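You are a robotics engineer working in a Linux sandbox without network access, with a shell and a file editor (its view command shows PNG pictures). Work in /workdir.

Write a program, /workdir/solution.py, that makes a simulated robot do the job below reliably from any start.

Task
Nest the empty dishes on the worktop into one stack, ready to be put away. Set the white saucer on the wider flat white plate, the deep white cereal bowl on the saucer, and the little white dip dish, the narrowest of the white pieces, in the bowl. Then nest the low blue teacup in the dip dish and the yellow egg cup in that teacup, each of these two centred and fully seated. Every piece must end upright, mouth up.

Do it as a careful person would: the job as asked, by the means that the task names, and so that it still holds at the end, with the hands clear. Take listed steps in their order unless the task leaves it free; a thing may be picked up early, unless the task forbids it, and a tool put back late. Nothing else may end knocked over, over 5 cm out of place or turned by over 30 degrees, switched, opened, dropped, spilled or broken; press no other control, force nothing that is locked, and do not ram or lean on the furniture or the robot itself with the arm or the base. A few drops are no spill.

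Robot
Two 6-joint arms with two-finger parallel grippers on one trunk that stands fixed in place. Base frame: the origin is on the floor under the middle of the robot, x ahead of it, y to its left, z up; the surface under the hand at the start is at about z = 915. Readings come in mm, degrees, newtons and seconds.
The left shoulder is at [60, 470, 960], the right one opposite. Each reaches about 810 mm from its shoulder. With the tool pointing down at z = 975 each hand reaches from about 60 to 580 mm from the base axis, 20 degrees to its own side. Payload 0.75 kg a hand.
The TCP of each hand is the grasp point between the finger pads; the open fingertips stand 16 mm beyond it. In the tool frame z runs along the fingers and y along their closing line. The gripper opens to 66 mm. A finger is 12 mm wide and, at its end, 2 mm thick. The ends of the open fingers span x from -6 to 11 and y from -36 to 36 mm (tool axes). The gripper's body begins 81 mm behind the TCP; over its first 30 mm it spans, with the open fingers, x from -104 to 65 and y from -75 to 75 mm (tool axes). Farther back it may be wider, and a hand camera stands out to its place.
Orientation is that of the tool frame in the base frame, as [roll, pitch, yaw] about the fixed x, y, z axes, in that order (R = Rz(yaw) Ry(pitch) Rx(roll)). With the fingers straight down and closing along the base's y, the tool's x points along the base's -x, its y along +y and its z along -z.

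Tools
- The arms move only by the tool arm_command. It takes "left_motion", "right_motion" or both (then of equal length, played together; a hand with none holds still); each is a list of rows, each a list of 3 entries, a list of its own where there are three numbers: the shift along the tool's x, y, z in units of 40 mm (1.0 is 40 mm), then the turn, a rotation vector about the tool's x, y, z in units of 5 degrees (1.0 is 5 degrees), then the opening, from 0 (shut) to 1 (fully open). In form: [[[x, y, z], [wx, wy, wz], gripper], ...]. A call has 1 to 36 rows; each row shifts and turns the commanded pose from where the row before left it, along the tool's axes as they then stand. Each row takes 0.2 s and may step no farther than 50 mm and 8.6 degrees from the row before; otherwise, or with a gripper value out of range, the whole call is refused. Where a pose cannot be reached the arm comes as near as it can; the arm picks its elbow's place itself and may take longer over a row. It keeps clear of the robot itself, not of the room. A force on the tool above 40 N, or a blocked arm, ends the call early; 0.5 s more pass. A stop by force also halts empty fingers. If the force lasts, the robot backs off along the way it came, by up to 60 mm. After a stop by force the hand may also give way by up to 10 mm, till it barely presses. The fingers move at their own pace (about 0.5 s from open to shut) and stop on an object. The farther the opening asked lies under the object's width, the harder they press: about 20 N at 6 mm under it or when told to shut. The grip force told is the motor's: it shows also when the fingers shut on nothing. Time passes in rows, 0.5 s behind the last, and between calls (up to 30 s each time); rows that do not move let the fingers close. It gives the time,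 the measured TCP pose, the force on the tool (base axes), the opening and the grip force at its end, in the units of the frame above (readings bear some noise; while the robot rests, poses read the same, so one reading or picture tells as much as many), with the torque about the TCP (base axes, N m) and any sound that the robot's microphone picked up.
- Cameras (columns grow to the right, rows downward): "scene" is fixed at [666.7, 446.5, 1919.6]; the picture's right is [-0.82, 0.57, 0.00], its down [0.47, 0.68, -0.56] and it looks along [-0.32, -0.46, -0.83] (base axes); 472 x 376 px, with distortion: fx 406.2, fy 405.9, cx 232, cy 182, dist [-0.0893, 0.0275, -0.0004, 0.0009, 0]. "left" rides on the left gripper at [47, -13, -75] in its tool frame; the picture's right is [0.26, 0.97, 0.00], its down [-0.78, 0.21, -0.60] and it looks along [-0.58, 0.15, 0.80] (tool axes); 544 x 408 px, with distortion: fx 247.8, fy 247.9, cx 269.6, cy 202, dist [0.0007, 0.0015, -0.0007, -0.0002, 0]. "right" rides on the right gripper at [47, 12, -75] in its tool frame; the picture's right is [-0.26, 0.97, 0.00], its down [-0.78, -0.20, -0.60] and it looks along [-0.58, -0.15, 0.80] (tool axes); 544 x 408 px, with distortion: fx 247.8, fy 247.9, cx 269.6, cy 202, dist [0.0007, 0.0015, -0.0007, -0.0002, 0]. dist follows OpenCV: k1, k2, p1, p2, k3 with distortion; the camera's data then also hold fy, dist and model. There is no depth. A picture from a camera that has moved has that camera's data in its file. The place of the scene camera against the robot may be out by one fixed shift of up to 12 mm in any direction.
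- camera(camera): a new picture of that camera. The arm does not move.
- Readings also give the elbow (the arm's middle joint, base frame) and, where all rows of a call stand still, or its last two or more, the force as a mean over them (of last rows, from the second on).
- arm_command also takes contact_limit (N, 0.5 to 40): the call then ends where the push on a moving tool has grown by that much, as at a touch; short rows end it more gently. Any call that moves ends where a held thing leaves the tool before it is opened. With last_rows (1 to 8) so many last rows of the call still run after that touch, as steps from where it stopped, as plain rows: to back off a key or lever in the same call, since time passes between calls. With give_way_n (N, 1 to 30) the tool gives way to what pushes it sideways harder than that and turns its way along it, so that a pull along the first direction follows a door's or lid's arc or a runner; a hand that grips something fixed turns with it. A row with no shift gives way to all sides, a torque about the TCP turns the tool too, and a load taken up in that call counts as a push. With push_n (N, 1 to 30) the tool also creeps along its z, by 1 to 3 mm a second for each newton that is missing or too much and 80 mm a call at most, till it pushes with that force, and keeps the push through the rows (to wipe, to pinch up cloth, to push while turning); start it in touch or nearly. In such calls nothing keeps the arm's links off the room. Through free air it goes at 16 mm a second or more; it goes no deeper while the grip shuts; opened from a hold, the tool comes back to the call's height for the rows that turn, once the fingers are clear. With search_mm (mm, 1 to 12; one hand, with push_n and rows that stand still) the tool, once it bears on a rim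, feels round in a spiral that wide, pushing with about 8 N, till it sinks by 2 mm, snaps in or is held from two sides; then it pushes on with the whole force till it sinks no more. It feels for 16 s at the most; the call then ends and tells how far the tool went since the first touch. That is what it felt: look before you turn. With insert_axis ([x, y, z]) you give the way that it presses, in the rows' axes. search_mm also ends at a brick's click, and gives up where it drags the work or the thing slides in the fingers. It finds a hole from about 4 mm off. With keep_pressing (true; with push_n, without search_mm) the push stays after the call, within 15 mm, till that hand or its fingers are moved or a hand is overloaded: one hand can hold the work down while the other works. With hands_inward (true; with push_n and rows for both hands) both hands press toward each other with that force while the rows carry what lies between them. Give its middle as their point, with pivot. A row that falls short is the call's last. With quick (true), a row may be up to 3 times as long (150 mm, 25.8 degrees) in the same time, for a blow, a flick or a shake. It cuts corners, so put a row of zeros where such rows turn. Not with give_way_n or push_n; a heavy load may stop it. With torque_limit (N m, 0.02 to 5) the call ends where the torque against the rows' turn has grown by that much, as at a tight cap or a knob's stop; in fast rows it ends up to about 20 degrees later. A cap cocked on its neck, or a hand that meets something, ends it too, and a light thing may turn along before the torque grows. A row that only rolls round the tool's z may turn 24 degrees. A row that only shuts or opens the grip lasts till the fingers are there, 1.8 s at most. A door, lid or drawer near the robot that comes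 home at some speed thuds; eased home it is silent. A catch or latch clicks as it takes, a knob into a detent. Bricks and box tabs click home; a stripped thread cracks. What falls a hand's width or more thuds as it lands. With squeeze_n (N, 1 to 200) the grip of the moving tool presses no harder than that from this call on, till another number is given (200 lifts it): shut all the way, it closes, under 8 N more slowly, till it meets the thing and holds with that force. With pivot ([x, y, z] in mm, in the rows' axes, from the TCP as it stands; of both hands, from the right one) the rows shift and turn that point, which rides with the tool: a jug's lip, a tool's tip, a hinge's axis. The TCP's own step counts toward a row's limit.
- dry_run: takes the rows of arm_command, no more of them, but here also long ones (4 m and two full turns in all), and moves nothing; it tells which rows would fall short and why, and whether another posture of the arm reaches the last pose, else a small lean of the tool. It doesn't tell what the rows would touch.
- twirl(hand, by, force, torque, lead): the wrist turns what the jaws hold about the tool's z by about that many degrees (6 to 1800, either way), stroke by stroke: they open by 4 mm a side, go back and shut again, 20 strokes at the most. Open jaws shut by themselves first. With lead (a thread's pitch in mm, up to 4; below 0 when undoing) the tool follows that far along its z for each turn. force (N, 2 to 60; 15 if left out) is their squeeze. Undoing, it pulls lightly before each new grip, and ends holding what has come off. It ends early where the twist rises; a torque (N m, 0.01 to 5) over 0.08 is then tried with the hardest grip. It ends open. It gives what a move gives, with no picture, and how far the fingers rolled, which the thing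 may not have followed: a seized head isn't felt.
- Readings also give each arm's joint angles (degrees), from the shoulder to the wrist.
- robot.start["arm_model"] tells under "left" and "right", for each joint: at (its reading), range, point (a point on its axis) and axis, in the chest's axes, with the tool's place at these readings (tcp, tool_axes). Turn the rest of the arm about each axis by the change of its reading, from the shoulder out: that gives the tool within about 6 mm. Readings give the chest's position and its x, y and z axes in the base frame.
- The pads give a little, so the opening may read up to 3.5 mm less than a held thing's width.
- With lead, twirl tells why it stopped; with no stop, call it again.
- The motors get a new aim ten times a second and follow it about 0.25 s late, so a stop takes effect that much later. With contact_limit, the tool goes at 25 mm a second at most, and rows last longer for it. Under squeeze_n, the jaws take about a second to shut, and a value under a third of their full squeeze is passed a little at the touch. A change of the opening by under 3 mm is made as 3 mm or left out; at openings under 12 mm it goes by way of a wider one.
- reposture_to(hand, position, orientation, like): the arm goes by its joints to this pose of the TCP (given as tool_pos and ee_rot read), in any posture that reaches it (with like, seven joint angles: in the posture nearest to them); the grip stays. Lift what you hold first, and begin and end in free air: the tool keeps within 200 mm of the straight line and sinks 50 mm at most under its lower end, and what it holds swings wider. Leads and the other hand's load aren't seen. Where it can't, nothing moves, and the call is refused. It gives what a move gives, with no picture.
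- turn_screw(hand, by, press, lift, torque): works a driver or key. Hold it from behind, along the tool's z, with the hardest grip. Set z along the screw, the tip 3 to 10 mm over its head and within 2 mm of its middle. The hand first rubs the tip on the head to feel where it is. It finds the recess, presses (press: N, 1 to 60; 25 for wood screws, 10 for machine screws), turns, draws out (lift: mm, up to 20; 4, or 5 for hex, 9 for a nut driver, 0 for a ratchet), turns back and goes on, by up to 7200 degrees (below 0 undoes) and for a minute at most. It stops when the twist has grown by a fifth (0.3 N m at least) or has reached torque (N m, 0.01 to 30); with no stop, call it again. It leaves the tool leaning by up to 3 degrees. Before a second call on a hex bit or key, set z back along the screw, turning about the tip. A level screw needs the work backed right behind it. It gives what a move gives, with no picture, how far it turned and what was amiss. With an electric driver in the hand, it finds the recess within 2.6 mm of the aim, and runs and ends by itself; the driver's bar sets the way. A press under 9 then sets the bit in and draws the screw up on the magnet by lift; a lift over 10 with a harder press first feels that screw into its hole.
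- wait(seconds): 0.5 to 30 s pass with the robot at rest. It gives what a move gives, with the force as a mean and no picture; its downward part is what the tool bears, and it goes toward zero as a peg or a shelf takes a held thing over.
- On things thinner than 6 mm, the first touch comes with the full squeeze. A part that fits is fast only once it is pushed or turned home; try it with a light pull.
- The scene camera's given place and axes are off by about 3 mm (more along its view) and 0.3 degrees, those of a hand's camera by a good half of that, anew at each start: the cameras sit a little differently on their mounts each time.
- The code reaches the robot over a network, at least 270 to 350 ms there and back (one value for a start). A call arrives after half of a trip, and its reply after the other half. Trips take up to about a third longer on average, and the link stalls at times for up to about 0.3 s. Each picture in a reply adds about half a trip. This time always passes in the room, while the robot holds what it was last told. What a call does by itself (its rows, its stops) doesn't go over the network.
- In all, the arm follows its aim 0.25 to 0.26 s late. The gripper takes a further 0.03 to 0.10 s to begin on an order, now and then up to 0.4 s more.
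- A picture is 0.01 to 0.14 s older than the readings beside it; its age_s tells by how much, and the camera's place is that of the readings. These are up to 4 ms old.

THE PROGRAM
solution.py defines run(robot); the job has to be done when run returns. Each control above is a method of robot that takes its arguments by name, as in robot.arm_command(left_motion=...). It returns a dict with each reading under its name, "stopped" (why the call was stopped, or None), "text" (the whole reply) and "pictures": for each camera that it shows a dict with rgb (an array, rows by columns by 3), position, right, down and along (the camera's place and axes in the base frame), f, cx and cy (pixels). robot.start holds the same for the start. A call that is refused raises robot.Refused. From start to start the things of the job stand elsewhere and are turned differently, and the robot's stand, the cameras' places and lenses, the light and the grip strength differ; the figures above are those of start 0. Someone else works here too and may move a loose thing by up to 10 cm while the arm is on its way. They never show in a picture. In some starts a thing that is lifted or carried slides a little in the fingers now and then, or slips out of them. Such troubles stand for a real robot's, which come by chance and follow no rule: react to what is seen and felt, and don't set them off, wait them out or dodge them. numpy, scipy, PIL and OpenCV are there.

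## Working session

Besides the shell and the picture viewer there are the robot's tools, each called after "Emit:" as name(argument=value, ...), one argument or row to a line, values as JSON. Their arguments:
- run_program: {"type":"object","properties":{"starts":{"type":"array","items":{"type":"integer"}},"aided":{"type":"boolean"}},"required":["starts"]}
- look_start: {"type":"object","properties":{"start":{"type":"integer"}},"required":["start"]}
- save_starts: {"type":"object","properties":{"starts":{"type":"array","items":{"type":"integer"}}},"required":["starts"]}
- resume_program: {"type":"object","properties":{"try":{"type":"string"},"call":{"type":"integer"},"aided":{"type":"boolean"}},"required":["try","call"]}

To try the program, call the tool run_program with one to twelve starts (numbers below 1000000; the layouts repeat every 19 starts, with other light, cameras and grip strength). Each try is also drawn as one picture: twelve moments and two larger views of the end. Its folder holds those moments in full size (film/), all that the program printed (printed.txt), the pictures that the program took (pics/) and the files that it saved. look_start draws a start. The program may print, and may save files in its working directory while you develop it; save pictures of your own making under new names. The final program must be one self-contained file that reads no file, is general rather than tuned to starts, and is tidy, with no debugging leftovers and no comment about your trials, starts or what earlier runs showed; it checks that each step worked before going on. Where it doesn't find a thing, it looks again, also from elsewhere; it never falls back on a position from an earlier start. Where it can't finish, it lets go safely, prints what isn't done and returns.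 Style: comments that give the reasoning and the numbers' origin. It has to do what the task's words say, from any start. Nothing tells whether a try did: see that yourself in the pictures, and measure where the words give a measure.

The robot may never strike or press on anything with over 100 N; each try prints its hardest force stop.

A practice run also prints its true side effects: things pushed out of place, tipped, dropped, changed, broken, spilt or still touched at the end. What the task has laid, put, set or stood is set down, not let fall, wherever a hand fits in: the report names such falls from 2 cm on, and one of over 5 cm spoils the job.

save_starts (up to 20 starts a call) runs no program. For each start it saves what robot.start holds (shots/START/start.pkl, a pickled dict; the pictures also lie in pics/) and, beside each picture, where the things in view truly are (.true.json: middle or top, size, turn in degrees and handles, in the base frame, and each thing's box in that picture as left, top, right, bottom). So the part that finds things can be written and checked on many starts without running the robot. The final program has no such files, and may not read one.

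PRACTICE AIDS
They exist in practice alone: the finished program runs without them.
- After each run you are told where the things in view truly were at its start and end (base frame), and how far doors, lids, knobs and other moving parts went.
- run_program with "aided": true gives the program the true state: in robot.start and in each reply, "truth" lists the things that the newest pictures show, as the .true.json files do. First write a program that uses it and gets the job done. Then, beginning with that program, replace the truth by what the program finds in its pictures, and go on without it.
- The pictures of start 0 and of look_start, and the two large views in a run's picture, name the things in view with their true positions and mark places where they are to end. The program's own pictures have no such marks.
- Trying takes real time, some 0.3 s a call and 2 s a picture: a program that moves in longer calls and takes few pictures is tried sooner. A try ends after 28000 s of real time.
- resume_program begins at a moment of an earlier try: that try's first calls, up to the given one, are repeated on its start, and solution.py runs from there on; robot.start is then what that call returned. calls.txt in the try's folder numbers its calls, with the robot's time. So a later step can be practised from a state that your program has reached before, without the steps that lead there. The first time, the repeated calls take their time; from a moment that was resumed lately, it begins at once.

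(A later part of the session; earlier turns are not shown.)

```bash
cd /workdir; ls; wc -l src/*.py; cat src/c_arm.py
```

```text
__pycache__
dev
pics
runs
shots
solution.py
src
src_v1
src_v2
src_v3
src_v4
src_v5
src_v6
src_v7
start0
  274 src/a_model.py
  363 src/b_vision.py
  227 src/c_arm.py
  377 src/d_plan.py
  392 src/e_job.py
 1633 total
# ---------------------------------------------------------------- the arms

UPPER_ARM, FOREARM, HAND = 305.9, 300.0, 200.0  # between the axes in arm_model
CRANK = 11.31    # the upper arm leans this far forward when the shoulder reads zero
# The joints' friction reads as a force of 11.5 N over the sine of half the elbow's bend.  With the wrist
# this far from the shoulder, that is 37 N; a straighter arm would be stopped at 40 N in free air.
LONGEST = 576.0
FULL_OPENING = 66.0
TIPS = np.array([0, 0, 16.0])                            # the fingertips in the tool frame
FLANGE = np.array([[0, 0, 1], [0, 1, 0], [-1, 0, 0.0]])  # tool axes when all wrist joints read zero
DOWNWARD = np.diag([-1.0, 1, -1])                        # tool axes with the fingers straight down
# The joints' ranges in arm_model, less a margin, and short of the stretched elbow and of the straight
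# wrist, where the arm loses a freedom.  Work is planned well inside, to leave room for corrections.
END_STOPS = np.array([[-170, -100, 41, -170, 8, -170], [170, 67, 175, 170, 124, 170]])
PLANNED = np.array([[-140, -90, 47, -140, 14, -158], [140, 62, 162, 140, 120, 158]])
# A joint moves only once its command leads it by about this much, and gravity adds to the lead.
# Both are taken from commands against readings, the friction a quarter short so as not to overshoot.
FRICTION = np.array([0.1, 0.1, 0.5, 0.1, 0.25, 0.1])
FRICTION_BY_REACH = np.array([0, 0.002, 0, 0, 0, 0])  # the shoulder's grows with its load: per mm out to the wrist
SAG = np.array([[-1, -3, -2.5, -2, -2, -2], [1, 1, 1.5, 2, 2, 2]])
OFFSETS = np.diag([1.5, 1.5, 1.5, 2.5, 1.5, 2.5]) ** 2  # covariance of the joints' errors: the told 2 to 6 degrees
LASTING = 0.96  # the share of those errors that is left from one look to the next, as posture and load change
# Spheres (x, y, z, radius) in the tool frame.  A finger, as measured in the other hand's pictures,
# with y from its inner face; then from the given spans the rail, the camera, the motor and the wrist.
FINGER = np.array([(0, 1, 13, 3), (0, 4, 0, 7), (7, 9, -20, 9), (-7, 9, -20, 9), (13, 13, -45, 13), (-13, 13, -45, 13)])
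BODY = np.array([(0, y, -96, 17) for y in (-60, -30, 0, 30, 60)]
                + [(48, 0, -85, 18), (-45, 0, -115, 25), (-78, 0, -112, 28), (0, 0, -135, 35), (0, 0, -195, 42)])


def strain(postures):
    """How awkward postures are: zero when easy, infinite outside the planned ranges."""
    margins = np.minimum(postures - PLANNED[0], PLANNED[1] - postures) / [20, 15, 20, 40, 20, 30]
    return np.where((margins < 0).any(-1), np.inf, (np.maximum(1 - margins, 0) ** 2).sum(-1))


def subdivided(postures, step):
    """The way through these postures, with no joint turning by more than a step at a time."""
    parts = [np.linspace(a, b, int(abs(b - a).max() / step) + 2)[1:] for a, b in zip(postures, postures[1:])]
    return np.vstack([postures[0], *parts])


def carried(poses, spheres):
    """Spheres of the tool frame, in the base frame at each of these poses."""
    centres = spheres[:, :3] @ poses[..., :3, :3].swapaxes(-1, -2) + poses[..., None, :3, 3]
    return np.concatenate([centres, np.broadcast_to(spheres[:, 3:], (*centres.shape[:-1], 1))], -1)


def apart(spheres, others):
    """The least distance of each set of spheres from these others."""
    return (length(spheres[..., None, :3] - others[:, :3]) - spheres[..., 3:] - others[:, 3]).min((-1, -2))


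class Arm:
    """One arm.  Its methods deal in true postures and poses, as far as the hand's camera has shown them."""

    def __init__(self, robot, side):
        self.robot, self.side = robot, side
        self.read(robot.start)
        self.shoulder = np.add(robot.start["chest position"], robot.start["arm_model"][side]["point"][1])
        self.rest = self.joints(frame(DOWNWARD, self.shoulder + [190, 0, 215]))  # high over the top's edge
        self.mount = inv(self.reading) @ View(robot.start["pictures"][side]).pose
        self.offsets = np.zeros(6)  # of the true joint angles from their readings
        self.doubt = OFFSETS
        self.command = None         # the posture that the next row starts from, where that is known
        self.play = np.zeros(6)     # the part of each joint's lead that friction takes
        self.opening = FULL_OPENING
        self.load = None            # the held dish, in the tool frame

    def read(self, reply):
        self.width, self.angles = reply[self.side + "_grip_width"], reply[self.side + "_joint angles"]
        R = Rotation.from_euler("xyz", reply[self.side + "_ee_rot"], degrees=True).as_matrix()
        self.reading = frame(R, reply[self.side + "_tool_pos"])

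    @property
    def holding(self):
        return self.load is not None and self.width >= self.load.shape.grip.least

    @property
    def posture(self):
        return self.joints(self.reading) + self.offsets

    @property
    def pose(self):
        return self.tool(self.posture)

    @property
    def eye(self):
        return (self.pose @ self.mount)[:3, 3]

    def chain(self, postures):
        """Where elbow and wrist are in these postures, and the tool's poses."""
        q = np.moveaxis(postures, -1, 0)
        R = about(UP, q[0])
        elbow = self.shoulder + R @ about(Y_AXIS, q[1] + CRANK) @ UP * UPPER_ARM
        R = R @ about(Y_AXIS, q[1] + q[2] - 90)
        wrist = elbow + R @ X_AXIS * FOREARM
        R = R @ about(X_AXIS, q[3]) @ about(Y_AXIS, q[4]) @ about(X_AXIS, q[5]) @ FLANGE
        return elbow, wrist, frame(R, wrist + R @ UP * HAND)

    def tool(self, postures):
        return self.chain(postures)[2]

    def joints(self, poses):
        """The elbow-up postures that put the tool at these poses, or stretch the arm toward them."""
        way = poses[..., :3, 3] - HAND * poses[..., :3, 2] - self.shoulder
        span = np.clip(length(way), 60, UPPER_ARM + FOREARM - 1)
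        at_shoulder, at_elbow = np.degrees(np.arccos([
            (UPPER_ARM ** 2 + span ** 2 - FOREARM ** 2) / (2 * UPPER_ARM * span),
            (UPPER_ARM ** 2 + FOREARM ** 2 - span ** 2) / (2 * UPPER_ARM * FOREARM)]))
        yaw = heading(way)
        shoulder = np.degrees(np.arccos(unit(way)[..., 2])) - at_shoulder - CRANK
        elbow = 180 - at_elbow + CRANK
        W = about(Y_AXIS, 90 - shoulder - elbow) @ about(UP, -yaw) @ poses[..., :3, :3] @ FLANGE.T
        wrist = (np.arctan2(W[..., 1, 0], -W[..., 2, 0]), np.arccos(np.clip(W[..., 0, 0], -1, 1)),
                 np.arctan2(W[..., 0, 1], W[..., 0, 2]))
        return np.stack([yaw, shoulder, elbow, *np.degrees(wrist)], -1)

    def eased(self, poses, most=15):
        """These poses, with the hand leant toward the shoulder by up to so many degrees where they are out of reach."""
        way, fingers = poses[..., :3, 3] - self.shoulder, poses[..., :3, 2]
        span = length(way)
        cosines = (span ** 2 + HAND ** 2 - LONGEST ** 2) / (2 * HAND * span), (unit(way) * fingers).sum(-1)
        allowed, angle = np.degrees(np.arccos(np.clip(cosines, -1, 1)))
        lean = unit(np.cross(fingers, way)) * np.clip(angle - allowed, 0, most)[..., None]
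        return frame(turn(lean) @ poses[..., :3, :3], poses[..., :3, 3])

    def nudged(self, postures, shifts):
        """The postures that shift the tool like this, as far as the joints allow."""
        change = wrap(self.joints(self.eased(shifted(self.tool(postures), shifts))) - postures)
        return np.clip(postures + change, *(END_STOPS + [[2], [-2]]))

    def spheres(self, postures, opening=FULL_OPENING, load=None):
        """The load, the fingers, the gripper's body and the arm in these postures, as spheres."""
        elbow, wrist, poses = self.chain(postures)
        finger = FINGER + [0, opening / 2, 0, 0]
        hand = np.vstack([*([load.skin()] if load else []), finger, finger * [1, -1, 1, 1], BODY])
        links = np.stack([(self.shoulder + elbow) / 2, *np.linspace(elbow, wrist, 5)[:-1]], -2)
        return np.concatenate([carried(poses, hand), np.insert(links, 3, 45, -1)], -2)

    def send(self, commands=()):
        """Command these postures, a row or more to each; with none, only the fingers move."""
        if self.command is None:  # rows are steps, so the pose that they start from has to be pinned
            self.command, self.play = self.joints(self.reading), np.zeros(6)
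            rotation = Rotation.from_matrix(self.reading[:3, :3]).as_euler("xyz", degrees=True)
            self.robot.reposture_to(hand=self.side, position=self.reading[:3, 3].tolist(),
                                    orientation=rotation.tolist(), like=self.angles)
        postures = subdivided([self.command, *(commands if len(commands) else [self.command])], 4)
        poses = self.tool(postures)
        rows = []
        for step in inv(poses[:-1]) @ poses[1:]:
            shift, twist = step[:3, 3], turn_vector(step)
            count = int(max(length(shift) / 45, length(twist) / 8)) + 1
            for i in range(count):
                rows.append([(shift @ turn(twist * i / count) / count / 40).tolist(), (twist / count / 5).tolist(),
                             self.opening / FULL_OPENING])
        self.command = None
        for first in range(0, len(rows), 36):
            reply = self.robot.arm_command(**{self.side + "_motion": rows[first:first + 36]})
            self.read(reply)
            short = [key for key in reply if key.startswith(self.side + " hand") and len(commands)]
            if reply["stopped"] or short:
                raise Setback(reply["stopped"] or short[0])
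            if self.load and not self.holding:
                raise Setback(f"the {self.load.shape.name} has slipped out")
        self.command = postures[-1]

    def follow(self, postures):
        """Pass through these postures, leading each joint by what gravity and friction take from it.

        The lead is bounded, so a hand that is held up presses only lightly.
        """
        if self.command is None:
            self.send()
        sag = np.clip(self.command - self.joints(self.reading) - self.play, *SAG)
        commands = []
        for before, q in zip([self.posture, *postures], postures):
            friction = FRICTION + FRICTION_BY_REACH * length((self.chain(q)[1] - self.shoulder) * FLAT)
            self.play = np.clip(self.play + 6 * (q - before), -friction, friction)
            commands.append(np.clip(q - self.offsets + sag + self.play, *END_STOPS))
        self.send(commands)

    def open_to(self, opening, steps=1):
        for between in np.linspace(self.opening, opening, steps + 1)[1:]:
            self.opening = float(between)
            self.send()

    def reach(self, goal, within=1.0, tries=5, step=8):
        """Go straight to a pose, adding again and again what the soft joints leave; returns what is left."""
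        goal = self.eased(goal)
        for tried in range(tries + 1):
            pose = self.pose
            way, twist = goal[:3, 3] - pose[:3, 3], turn_vector(goal @ inv(pose))
            if max(length(way), length(twist)) < within or tried == tries:
                return length(way)
            shares = np.linspace(0, 1, int(max(length(way) / step, length(twist) / 3)) + 2)[1:, None]
            postures = self.joints(frame(turn(twist * shares) @ pose[:3, :3], pose[:3, 3] + way * shares))
            self.follow(self.posture + wrap(postures - self.posture))

    def picture(self, doubt, scale=1.0):
        """A new picture, placed where the camera is believed to be."""
        view = View(self.robot.camera(camera=self.side)["pictures"][self.side], scale)
        self.reading = view.pose @ inv(self.mount)
        view.pose, view.pivot, view.doubt = self.pose @ self.mount, self.pose[:3, 3], doubt
        return view

    def learn(self, found):
        """Revise the joints' offsets by this hand's picture of some dishes; a step of a Kalman filter.

        The picture gives height and tilt against the worktop.  Across it the dishes are known only
        roughly; returns the shift that takes them to where this hand finds them.
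        """
        def miss(posture, point):
            M = self.tool(posture) @ self.mount @ inv(view.pose)
            return np.r_[apply(M, point) - point, swing(UP, M[:3, 2])[:2]]

        view, spot = found.views[-1], found.dishes[0].foot
        self.offsets, self.doubt = LASTING * self.offsets, OFFSETS + LASTING ** 2 * (self.doubt - OFFSETS)
        posture = self.posture
        now = miss(posture, view.pivot)
        J = np.array([miss(posture + nudge, view.pivot) - now for nudge in np.eye(6)]).T
        # A dish that is far from where it was has been moved, and says nothing about the hand's place.
        noise = found.doubt + doubt_of(10 if length(miss(posture, spot)[:2]) < 35 else 1000, 1, 0.4)
        gain = self.doubt @ J.T @ inv(J @ self.doubt @ J.T + noise)
        self.offsets, self.doubt = self.offsets - gain @ now, self.doubt - gain @ J @ self.doubt
        return miss(self.posture, spot)[:3] * FLAT
```

```bash
cd /workdir; cat src/e_job.py | sed -n 1,330p
```

```text
# ---------------------------------------------------------------- the job

# How far a hand's camera may be from where it is thought to be, against the dishes that it sees.
AFTER_TRAVEL = doubt_of(30, 6, 2.5)
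AFTER_STEP = doubt_of(3, 2.5, 1)
UNMOVED = doubt_of(0.5, 0.3, 0.1)
MOST_STEPS, MOST_SETBACKS, MOST_PLACINGS = 60, 10, 4  # a job without mishaps takes about 20 steps


def moved_to(dishes, spot):
    return [d.stepped((spot - dishes[0].foot) * FLAT) for d in dishes]


class Job:
    def __init__(self, robot):
        self.robot = robot
        self.arms = [Arm(robot, side) for side in ("left", "right")]
        self.top = Worktop(self.arms)
        self.move = None           # the move in progress
        self.unsure = []           # the shapes that have to be looked at before anything more is carried
        self.placings = Counter()  # how often each shape has been set on the stack

    # ------------------------------------------------------------ moving

    def travel(self, arm, postures):
        """Take a hand and its load through these postures; an idle arm gets out of the way first."""
        self.park(other for other in self.arms if other is not arm)
        arm.follow(self.top.clear_way(arm, postures))

    def park(self, arms):
        for arm in arms:
            if not arm.load and abs(arm.posture - arm.rest).max() > 8:
                arm.follow(self.top.clear_way(arm, [arm.rest]))

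    # ------------------------------------------------------------ finding

    def look(self, arm, dishes, halves, earlier=None, doubt=AFTER_TRAVEL, scale=1.0, least=0.7):
        """Find dishes that stand together in a new hand picture, searching ever wider; None if they are not in it."""
        view = arm.picture(doubt, scale)
        for half in halves:
            # A cup that is far from where it was may well have tipped over.
            found = best_of(locate(view, way, half) for way in (ways_to_lie(dishes) if half > 100 else [dishes]))
            if earlier:
                found = found.joined(earlier)
            if found.sure(least) and self.top.has_room_for(found.as_from(view)):
                return found.shifted(arm.learn(found))
        return None

    def examine(self, dishes, arms, distance, earlier=None, halves=(40, 140), tries=1, least=0.7):
        """Go and look at dishes where they are thought to be, with the handiest of these arms."""
        tried = [earlier.views[-1].eye] if earlier else []
        for _ in range(tries):
            options = [(*self.top.vantage(arm, dishes, distance, tried), arm) for arm in arms]
            _, posture, arm = min(options, key=lambda option: option[0])
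            if posture is None:
                break
            self.travel(arm, [posture])
            found = self.look(arm, dishes, halves, earlier, least=least)
            if found:
                return found
            tried.append(arm.eye)
            distance *= 1.15
        return None

    def second_side(self, found, arms, distance):
        """Add a picture of a dish in or over the stack: one alone cannot well tell too high from too near."""
        self.top.record(found.dishes[:-1])
        dishes = [*self.top.seated(IN_STACK), replace(found.dishes[-1], doubt=ASKEW)]
        return self.examine(dishes, arms, distance, found, (25,), tries=2, least=0.65)

    def scene(self):
        self.park(self.arms)
        return View(self.robot.camera(camera="scene")["pictures"]["scene"])

    def whole_scene(self):
        """The scene without the arms, which are dark: the brighter of two pictures with them in different places."""
        picture = self.scene().picture
        for arm in self.arms:  # turned inward, over the robot's own stand
            arm.follow(self.top.clear_way(arm, [arm.rest - [70 * np.sign(arm.shoulder[1]), 0, 0, 0, 0, 0]]))
        other = self.robot.camera(camera="scene")["pictures"]["scene"]
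        return View({**picture, "rgb": np.maximum(picture["rgb"], other["rgb"])})

    def guesses(self, view, ways):
        """The places on the whole top where the scene camera may show a group in one of these ways, likeliest first."""
        fits = [Sighting([view.shifted(-shift)], dishes).fitted(3) for dishes in (moved_to(way, MIDDLE) for way in ways)
                for shift in view.search(dishes, HALF_DEPTH, HALF_WIDTH, count=6)]
        fits.sort(key=lambda fit: -sum(d.evidence for d in fit.dishes))
        guesses = []
        for guess in (fit.as_from(view) for fit in fits):
            if self.top.has_room_for(guess) and all(length(guess[0].foot - better[0].foot) > 100 for better in guesses):
                guesses.append(guess)
        return guesses

    def survey(self):
        """Guess where all the dishes are, to have each looked at before anything is carried among them."""
        view, chosen = self.whole_scene(), {}
        guesses = [dish for shape in ORDER for dish, in self.guesses(view, [[Dish(shape, MIDDLE)]])]
        for dish in sorted(guesses, key=lambda guess: -guess.evidence):
            if not dish.overlaps(chosen.values(), 0.9):
                chosen.setdefault(dish.shape, dish)
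        # The surest go first: seen from one side only, one white dish can pass for another that is still missing.
        self.unsure = [*chosen, *(shape for shape in ORDER if shape not in chosen)]
        for shape in ORDER:
            self.top.record([replace(chosen.get(shape, Dish(shape, MIDDLE)), doubt=ROUGH)])

    def glance(self):
        """Check by the scene camera that nobody has shifted a dish, and follow any that has been."""
        view = self.scene()
        for shape in (PLATE, *self.top.loose):
            group = self.top.group(shape, IN_STACK)
            if group[0].shape is shape:
                here = locate(view, group, 30)
                if here.dishes[0].seen > 0.5 and here.rating < 0.6:
                    near = locate(view, group, 140)
                    there = near.as_from(view)
                    if near.rating > max(0.7, here.rating + 0.25) and self.top.has_room_for(there):
                        self.top.record(there)
                        if length(there[0].foot - group[0].foot) > 45:  # more than the cameras can disagree by
                            self.unsure.append(shape)
        return view

    def search(self, dishes):
        """Find dishes afresh: by the scene camera's guesses, then by going over the top with the hands."""
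        for guess in self.guesses(self.whole_scene(), ways_to_lie(dishes))[:4]:
            found = self.examine(guess, self.arms, 300)
            if found:
                return found
        for spot in sorted(MIDDLE + grid(100, 750, 240) - [40, 0, 0], key=lambda spot: spot[1]):
            found = self.examine(moved_to(dishes, spot), self.arms, 400, halves=(260,))
            if found:
                return found
        raise Lost(f"the {dishes[-1].shape.name} is nowhere to be seen")

    def find(self, shape):
        """Look closely for a dish where it may be, failing that everywhere; if it sits well, it joins the stack."""
        top, groups = self.top, self.top.whereabouts(shape)
        found = next(filter(None, (self.examine(group, self.arms, 280, tries=2) for group in groups)), None)
        found = found or self.search(next(group for group in groups if group[0].shape is shape))
        nested = found.dishes[0].shape is not shape
        if nested:
            found = self.second_side(found, self.arms, 230) or found
        top.record(found.dishes)
        top.places.append(found.dishes[0])
        if shape.handle:
            top.handle = found.views[-1].handle_bearing(found.dishes[-1])
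        if nested and shape is top.next:
            # Each further try may shift the others, so a dish that has been set down twice gets more leeway.
            if top.fault(top.loose[shape], top.stack[-1]) < (1 if self.placings[shape] < 2 else 1.5):
                top.stack.append(top.loose.pop(shape))
            else:
                print(f"The {shape.name} does not sit well.")

    # ------------------------------------------------------------ handling

    def face(self, arm, shape, half, **how):
        """Look at the dish before the fingers; returns it as it stands against the hand."""
        found = self.look(arm, self.top.group(shape, IN_STACK), (half,), **how)
        if not found:
            self.unsure.append(shape)
            raise Setback(f"the {shape.name} is not where it was")
        self.top.record(found.dishes)
        return found.dishes[-1].moved(arm.pose @ arm.mount @ inv(found.views[-1].pose))

    def tip_back(self, cup):
        """Tip a teacup that lies back onto its foot, with the shut fingers."""
        arm, R = self.top.fingertip_for(cup)
        self.travel(arm, [arm.joints(arm.eased(stroke(cup, R)[0] @ frame(np.eye(3), [0, 0, -OVERVIEW])))])
        cup = self.face(arm, cup.shape, 25, least=0.58)
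        start, end = stroke(cup, R)
        self.unsure.append(cup.shape)
        arm.opening = 0
        try:
            arm.reach(shifted(start, UP * 35), within=4, tries=2)
            arm.reach(start, within=3, tries=3)
            arm.reach(end, within=6, tries=1, step=3)
            self.top.record([cup.at_rest(UP).stepped((end - start)[:3, 3] / 2)])
            arm.reach(shifted(end, UP * STANDOFF), within=10, tries=2, step=5)
        finally:
            arm.opening = FULL_OPENING

    def pick(self, move):
        """Pinch the dish, guided by the hand's own camera, and lift it."""
        hold, bearing, top = move.hold, move.bearings[0], self.top
        arm, shape = hold.arm, hold.shape
        self.travel(arm, [arm.joints(hold.facing(top.loose[shape], bearing, OVERVIEW))])
        dish = self.face(arm, shape, 25, least=0.58)
        arm.reach(hold.facing(dish, bearing, STANDOFF), within=4, tries=2)
        dish = self.face(arm, shape, 8, doubt=AFTER_STEP, scale=0.6, least=0.55)
        arm.opening = shape.grip.approach
        arm.reach(hold.on(dish, bearing, 34), within=2)
        arm.reach(hold.on(dish, bearing, 8), within=2, tries=1)
        arm.reach(hold.on(dish, bearing), within=1.2, tries=4)
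        if arm.reach(hold.on(dish, bearing), within=3, tries=3) > 5:  # a stretched arm sticks and slips by that much
            raise Setback(f"the fingers do not get down on the {shape.name}")
        arm.open_to(0)
        if arm.width < shape.grip.least:
            raise Setback(f"the fingers have missed the {shape.name}")
        arm.load = hold.load
        del top.loose[shape]
        arm.reach(shifted(arm.pose, UP * (move.way[0].lowest - dish.lowest)), within=6, tries=2, step=5)

    def poised(self, hold, bearing, seat, height=0):
        """The tool pose that has the load, as it sits in the fingers, this high over its seat."""
        def levelled(pose, part=np.eye(3)):
            return turned_about(apply(pose, TIPS), part @ swing(hold.arm.load.moved(pose).axis, seat.axis)) @ pose

        pose = hold.on(seat, bearing)
        outward = about(UP, bearing) @ X_AXIS
        # A dish that hangs is levelled only sideways, since the fingers have no room to lean any further.
        pose = levelled(pose, np.outer(outward, outward)) if hold.shape.grip.sag else levelled(pose)
        # The saucer turns level about the fingertips as it is set down; the others tip down when let go.
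        ending = hold.arm.load.moved(levelled(pose) if hold.shape is SAUCER else pose)
        lowest = hold.arm.load.moved(pose).lowest if height else ending.lowest
        return shifted(pose, (seat.foot - ending.foot) * FLAT + UP * (seat.lowest + height - lowest))

    def let_go(self, hold, bearing, dish):
        """Open the fingers and draw them out along the dish's wall, which ends the move."""
        arm, grip = hold.arm, hold.shape.grip
        arm.load, self.top.loose[hold.shape] = None, dish
        arm.open_to(max(grip.release, arm.opening), 2)
        distance = STANDOFF + grip.drag * self.top.on_stack(dish)
        way_out = (hold.on(dish, bearing, distance) - hold.on(dish, bearing))[:3, 3]
        arm.reach(shifted(arm.pose, way_out), within=10, tries=2, step=5)
        arm.opening, self.move = FULL_OPENING, None
        self.unsure.append(hold.shape)

    def set_down(self, hold, bearing, goal):
        """Set the load down by the readings alone, 2 mm low so that it does not fall."""
        hold.arm.reach(self.poised(hold, bearing, goal, 10), within=2, tries=3)
        hold.arm.reach(self.poised(hold, bearing, goal.stepped(-2 * UP)), within=2, tries=1, step=3)
        self.let_go(hold, bearing, replace(goal, doubt=ASKEW))

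    def adopt(self, arm, found):
        """Take over the load's tilt as the watching hand saw it; returns by how much the two hands differ."""
        self.top.record(found.dishes[:-1])
        pose, seen = arm.pose, found.dishes[-1]
        load = arm.load.moved(pose)
        load = load.moved(turned_about(apply(pose, TIPS), swing(load.axis, seen.axis)))
        arm.load = load.moved(inv(pose))
        return load.top - seen.top

    def size_up(self, load, watcher):
        """Measure a load against the stack from two sides, failing that from one."""
        def first_side():
            dishes = [*self.top.seated(IN_STACK), replace(load, doubt=CARRIED)]
            return self.examine(dishes, [watcher], 320, halves=(40,), tries=3, least=0.65)

        found = first_side()
        found = found and (self.second_side(found, [watcher], 320) or first_side())
        if not found:
            raise Setback(f"the {load.shape.name} does not show over the stack")
        return found

    def watch(self, load, watcher, vantage):
        """Find a load again from where the watching hand stands; None if too little of it shows."""
        view = watcher.picture(UNMOVED)
        # An arm at rest still creeps by some millimetres, which its readings show.
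        view.pose, view.pivot = vantage.pose @ inv(vantage.as_read) @ view.as_read, vantage.pivot
        # Along the line of sight the readings are trusted more than the picture: to 0.7 mm against 3.
        ray = np.r_[unit(load.top - vantage.eye), 0, 0]
        clear = load.lowest > max(d.top[2] for d in self.top.stack)  # in full view, it can be looked for more widely
        for doubt in (doubt_of(3, 3, 2) - 8.5 * np.outer(ray, ray), CARRIED)[:1 + clear]:
            found = locate(view, [*self.top.seated(IN_STACK), replace(load, doubt=doubt)], 0)
            if found.sure(0.65) and found.dishes[-1].plain:
                # Further off than the readings err on so short a way, it has slid: one picture cannot tell where to.
                return self.size_up(load, watcher) if length(found.dishes[-1].top - load.top) > 5.5 else found
        return None

    def nest(self, hold, bearing):
        """Lower the load into the stack, step by step under the other hand's eye."""
        arm, shape, top = hold.arm, hold.shape, self.top
        watcher, = (other for other in self.arms if other is not arm)
        found = self.size_up(arm.load.moved(arm.pose), watcher)
        offset, vantage = self.adopt(arm, found), found.views[-1]
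        rim = max(d.top[2] for d in top.stack) - top.seat.foot[2]
        for level in sorted({rim + 8, min(rim + 8, 28), 6}, reverse=True):
            for _ in range(3 if level > 6 else 1):  # low down, the load would only chase what it pushes aside
                arm.reach(self.poised(hold, bearing, top.seat.stepped(offset), level), within=1.2, tries=3, step=6)
                found = self.watch(arm.load.moved(arm.pose).stepped(-offset), watcher, vantage)
                if found:  # where the stack or the hand hides the load, the readings serve for the short way left
                    offset, vantage = self.adopt(arm, found), found.views[-1]
                if length((self.poised(hold, bearing, top.seat.stepped(offset), level) - arm.pose)[:2, 3]) < 1.8:
                    break
        arm.reach(self.poised(hold, bearing, top.seat.stepped(offset)), within=2, tries=1 + (shape is SAUCER), step=3)
        self.placings[shape] += 1
        self.let_go(hold, bearing, replace(top.seat, doubt=ASKEW))

    def carry(self, shape):
        """Take a loose dish to the stack, or else to a bare spot on the way there."""
        if self.placings[shape] >= MOST_PLACINGS:
            raise Lost(f"the {shape.name} will not sit")
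        top, view = self.top, self.glance()
        if self.unsure:
            return
        dish = top.loose[shape]
        move = top.best_move(dish, view)
        if shape is TEACUP and dish.lying and (not move or move.cost > 2 * HANDLING):  # its mouth is turned away
            return self.tip_back(dish)
        if not move:
            raise Lost(f"no arm can bring the {shape.name} to the stack")
        self.move = move
        self.pick(move)
        self.glance()
        if PLATE in self.unsure:
            raise Setback("the stack has been shifted")
        self.travel(move.hold.arm, move.postures)
        if shape.handle:
            top.handle += move.bearings[-1] - move.bearings[0]
        if move.goal:
            self.set_down(move.hold, move.bearings[-1], move.goal)
        else:
            self.nest(move.hold, move.bearings[-1])

    def abandon(self, move):
        """End a move that has gone wrong: put the dish back if it is still held, and draw the hand out."""
        hold, top = move.hold, self.top
        arm = hold.arm
        top.failed[hold] += 1
        reply = self.robot.wait(seconds=0.5)
        for each in self.arms:
            each.read(reply)
            each.command = None  # a stop drops the commanded poses
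        if not arm.load:
            return self.let_go(hold, move.bearings[0], replace(top.loose[hold.shape], doubt=ROUGH))
        load = arm.load.moved(arm.pose)
        passed = length(move.postures - arm.posture).argmin()
        if arm.holding:
            arm.reach(shifted(arm.pose, UP * max(move.way[passed].lowest - load.lowest, 0)), within=8, tries=2, step=5)
            self.travel(arm, move.postures[passed::-1])
            self.set_down(hold, move.bearings[0], move.origin)
```

```bash
cd /workdir; sed -n 330,400p src/e_job.py; cat dev/tshort.py; cat dev/block_dev.py; cat dev/build.sh
```

```text
            self.set_down(hold, move.bearings[0], move.origin)
            self.unsure.append(PLATE)
        else:
            below = np.r_[load.middle[:2], min(load.lowest, top.seat.foot[2])]
            self.let_go(hold, move.bearings[passed], Dish(hold.shape, below, doubt=ROUGH))

    def step(self):
        """Do what comes next: clear up a mishap, look at what is in doubt, add a dish.  False when all is done."""
        top = self.top
        if not top.stack:
            self.survey()
        elif self.move:
            self.abandon(self.move)
        elif self.unsure:
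            shape = self.unsure[0]
            if shape is PLATE or shape in top.loose:
                self.find(shape)
            self.unsure = [other for other in self.unsure if other is not shape]
        elif top.next:
            self.carry(top.next)
        else:
            self.park(self.arms)
            return False
        return True

    def work(self):
        setbacks = 0
        for _ in range(MOST_STEPS):
            try:
                if not self.step():
                    return
            except Setback as setback:
                print("Setback:", setback)
                setbacks += 1
                if setbacks == MOST_SETBACKS:
                    break
        raise Lost("too much has gone wrong")

    def give_up(self):
        """Put back what is held and take the hands away, as far as the arms will go."""
        for _ in range(3):
            with suppress(Setback, self.robot.Refused):
                if self.move:
                    self.abandon(self.move)
                self.park(self.arms)
                return


def run(robot):
    job = Job(robot)
    try:
        job.work()
    except (Lost, robot.Refused) as reason:
        job.give_up()
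        print(f"Stopped: {reason}.")
    stack = job.top.stack
    missing = [shape.name for shape in ORDER[len(stack):]]
    # A dish that has been pushed too far to be measured shows in that the one under it no longer fits the pictures.
    askew = [dish.shape.name for under, dish in zip(stack, stack[1:])
             if job.top.fault(dish, under) > 1.5 or under.match < 0.45]
    print("Not in the stack: " + ", ".join(missing) if missing else "All six dishes are nested.")
    if askew:
        print("Pushed off centre on the way:", ", ".join(askew))
from load import *
r=start(0); A={s:Arm(r,s) for s in('left','right')}
for name,n in(('020_start84',48),('020_start91',53),('028_start122',53),('028_start127',267)):
    J=[j for j in pickle.load(open(f'/workdir/runs/{name}/joints.pkl','rb')) if j['side']=='left']
    i=max(i for i,j in enumerate(J) if j['n']<n); print(name)
    for j in J[i-1:i+4]:
        a=A['left']; M=inv(a.tool(j['cmd']))@a.tool(j['q'])
        print(' ',j['n'],j['fn'],'q',j['q'],'tool-frame shift',M[:3,3],'turn',turn_vector(M),'dp',j['dp'],'F',j['F'])


# ======== development only
import pickle,sys,time,traceback
NAME={'plate':'side plate','bowl':'cereal bowl'}
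np.set_printoptions(precision=1,suppress=True,linewidth=200)
def true_mid(t,sh):
    c=np.array(t['centre'],float)
    if t['name']=='teacup':
        a=np.radians(t['yaw']); c[:2]-=13*np.array([np.cos(a),np.sin(a)])
    return c
def box_mid(d): return d.middle
class Spy:
    def __init__(s,robot): s.r=robot; s.Refused=robot.Refused; s.start=robot.start; s.truth={}; s.n=0; s.log=[]; s.last=robot.start; s.take(robot.start); s.f=open('trace.txt','w')
    def take(s,rep):
        for t in rep.get('truth',[]) or []: s.truth[t['name']]=t
    def p(s,*a): print(*a,file=s.f,flush=True)
    def __getattr__(s,name):
        def call(**k):
            if s.n>=520: raise RuntimeError('too many calls')
            rep=getattr(s.r,name)(**k); s.n+=1; s.take(rep)
            if 'left_tool_pos' in rep: s.last=rep
            odd=[l for l in rep.get('text','').split('\n') if not l.startswith(('left_','right_','chest','clock','left joints','right joints','truth')) and 'pics/' not in l and l.strip() and 'stops so far' not in l]
            if odd and name!='camera': s.p('   !!',s.n,' | '.join(odd)[:200],rep.get('left_grip_width'),rep.get('right_grip_width'))
            return rep
        return call
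    def t(s,sh): return s.truth.get(NAME.get(sh.name,sh.name))
    def ts(s,sh):
        t=s.t(sh); return f"{true_mid(t,sh)}t{t.get('tilt')}" if t else '?'
def pack(d): return dict(name=d.shape.name,foot=d.foot,axis=d.axis,doubt=d.doubt,match=d.match,seen=d.seen)
def packv(v): return dict(n=v.picture.get('n'),pose=v.pose,pivot=v.pivot,doubt=v.doubt,scale=v.scale)
SPY=[]; PICS={}; JL=[]
def show(found,tag,given=None,half=None):
    R=SPY[0]; view=found.views[-1]; D=found.dishes; d=D[-1]
    im=view.picture['rgb'][:,:,::-1].copy()
    for x in D:
        for u in (view.project(view.edges(x,D,6*view.scale)[0])+.5)/view.scale-.5: cv2.circle(im,tuple(np.rint(u).astype(int).tolist()),1,(0,0,255) if x is d else (0,160,0),-1)
    cv2.imwrite(f'fit{R.n:03d}_{d.shape.name[:3]}.jpg',im)
    R.log.append(dict(n=R.n,tag=tag,views=[packv(v) for v in found.views],found=[pack(x) for x in D],truth=dict(R.truth),half=half,given=given and (packv(given[0]),[pack(x) for x in given[1]])))
    s=f"  {R.n} {tag} {d.shape.name[:3]} "+' '.join(f'{x.match:.2f}/{x.seen:.1f}' for x in D)+f" t{d.tilt:.1f}"
    if len(D)==1:
        off=(given[0].eye-view.eye)*FLAT if given else 0
        s+=f" est{(box_mid(d)+off)[:2]} true{R.ts(d.shape)}"
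    else:
        rel=box_mid(d)-box_mid(D[-2]); s+=f" rel{rel}"
        if R.t(d.shape) and R.t(D[-2].shape): s+=f" err{rel-true_mid(R.t(d.shape),d.shape)+true_mid(R.t(D[-2].shape),D[-2].shape)} T{R.t(d.shape).get('tilt')}"
    R.p(s)
_locate=locate
def locate(view,dishes,half):
    found=_locate(view,dishes,half); f=sys._getframe(1)
    if f.f_code.co_name=='glance':
        d=found.as_from(view)[-1]; R=SPY[0]; view.picture['n']=R.n; PICS[R.n]=view.picture
        R.log.append(dict(n=R.n,tag='glance',views=[packv(v) for v in found.views],found=[pack(x) for x in found.dishes],truth=dict(R.truth),half=half,given=(packv(view),[pack(x) for x in dishes])))
        if half>100 or found.rating<0.6: R.p(f'  {R.n} glance{half} {d.shape.name[:3]} {found.rating:.2f} {d.match:.2f}/{d.seen:.1f} est{d.foot[:2]} true{R.ts(d.shape)}')
        return found
    while f.f_code.co_name in('<genexpr>','best_of'): f=f.f_back
    if half>100 and dishes[0].shape.tipped and found.rating<0.6: return found
    show(found,f.f_code.co_name[:5].replace('nest','watch') if f.f_code.co_name!='look' else f.f_back.f_code.co_name[:4].replace('face','pick'),(view,dishes),half); return found
_fitted=Sighting.fitted
def fitted(self,widest=5):
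    found=_fitted(self,widest)
    if len(self.views)>1: show(found,'BOTH')
    return found
Sighting.fitted=fitted
_picture=Arm.picture
def picture(self,*a,**k):
    v=_picture(self,*a,**k); v.picture['n']=SPY[0].n; PICS[SPY[0].n]=v.picture; return v
Arm.picture=picture
def state(job):
    R=SPY[0]; return ' '.join(f'{sh.name[:3]}{R.ts(sh)}' for sh in ORDER[max(len(job.top.stack)-2,0):len(job.top.stack)+1])
JOB=[]
_open=Arm.open_to
def open_to(self,opening,steps=1):
    R=SPY[0]
    if opening: R.p('  ',R.n,'seat w',self.width,state(JOB[0]))
    _open(self,opening,steps); R.p('  ',R.n,'open' if opening else 'shut','w',self.width,state(JOB[0]) if opening else R.ts(JOB[0].move.hold.shape))
Arm.open_to=open_to
_let_go=Job.let_go
def let_go(self,*a): _let_go(self,*a); SPY[0].p('  ',SPY[0].n,'out',state(self))
Job.let_go=let_go
_pick=Job.pick
def pick(self,m):
    SPY[0].p('PLAN',SPY[0].n,m.hold.shape.name,m.hold.arm.side,'pitch',m.hold.pitch,'side',m.hold.side,'bearings',m.bearings[0],m.bearings[-1],'cost %.1f'%m.cost,m.goal and (m.goal.foot.round(),round(m.goal.tilt)),'handle',self.top.handle)
    _pick(self,m); SPY[0].p('  ',SPY[0].n,'lifted w',m.hold.arm.width,SPY[0].ts(m.hold.shape))
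Job.pick=pick
_tip=Job.tip_back
def tip_back(self,cup):
    SPY[0].p('PLAN',SPY[0].n,'tip back',SPY[0].ts(TEACUP)); _tip(self,cup); SPY[0].p('  ',SPY[0].n,'out',SPY[0].ts(TEACUP))
Job.tip_back=tip_back
_step=Job.step
def step(self):
    if self.top.stack and not self.unsure and not self.move: SPY[0].p('STACK',' '.join(f'{self.top.fault(d,u):.2f}' for u,d in zip(self.top.stack,self.top.stack[1:])),'|',' '.join(SPY[0].ts(d.shape) for d in self.top.stack))
    return _step(self)
Job.step=step
_follow=Arm.follow
def follow(self,postures):
    q0=self.posture; p0=self.play.copy()
    _follow(self,postures)
    JL.append(dict(n=self.robot.n,side=self.side,cmd=self.command,q=self.joints(self.reading),goal=postures[-1]-self.offsets,q0=q0-self.offsets,play0=p0,play=self.play.copy(),load=self.load.shape.name if self.load else None,rows=len(postures),dp=(self.tool(postures[-1])-self.pose)[:3,3],F=self.robot.last.get(self.side+'_ft_force'),offsets=self.offsets,fn=sys._getframe(1).f_code.co_name))
Arm.follow=follow
_init=Job.__init__
def init(self,robot): _init(self,robot); JOB.append(self)
Job.__init__=init
_run=run
def run(robot):
    R=Spy(robot); SPY.append(R); t0=time.time()
    import builtins
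    globals()['print']=lambda *a,**k:(builtins.print(*a,**k), None if 'file' in k else builtins.print('##',R.n,*a,file=R.f,flush=True))
    try: _run(R)
    except Exception as e:
        R.p(traceback.format_exc()[-900:]); builtins.print('ENDED',repr(e))
    finally:
        R.p('calls',R.n,'real',round(time.time()-t0),'cpu',round(time.process_time()))
        for p in PICS.values(): p['rgb']=cv2.imencode('.png',p['rgb'])[1]
        pickle.dump((R.log,PICS),open('log.pkl','wb')); pickle.dump(JL,open('joints.pkl','wb'))
#!/bin/bash
# build.sh [devblock...]
cd /workdir
cat src/a_model.py src/b_vision.py src/c_arm.py src/d_plan.py src/e_job.py "$@" > solution.py
python3 -m py_compile solution.py && wc -l solution.py
```

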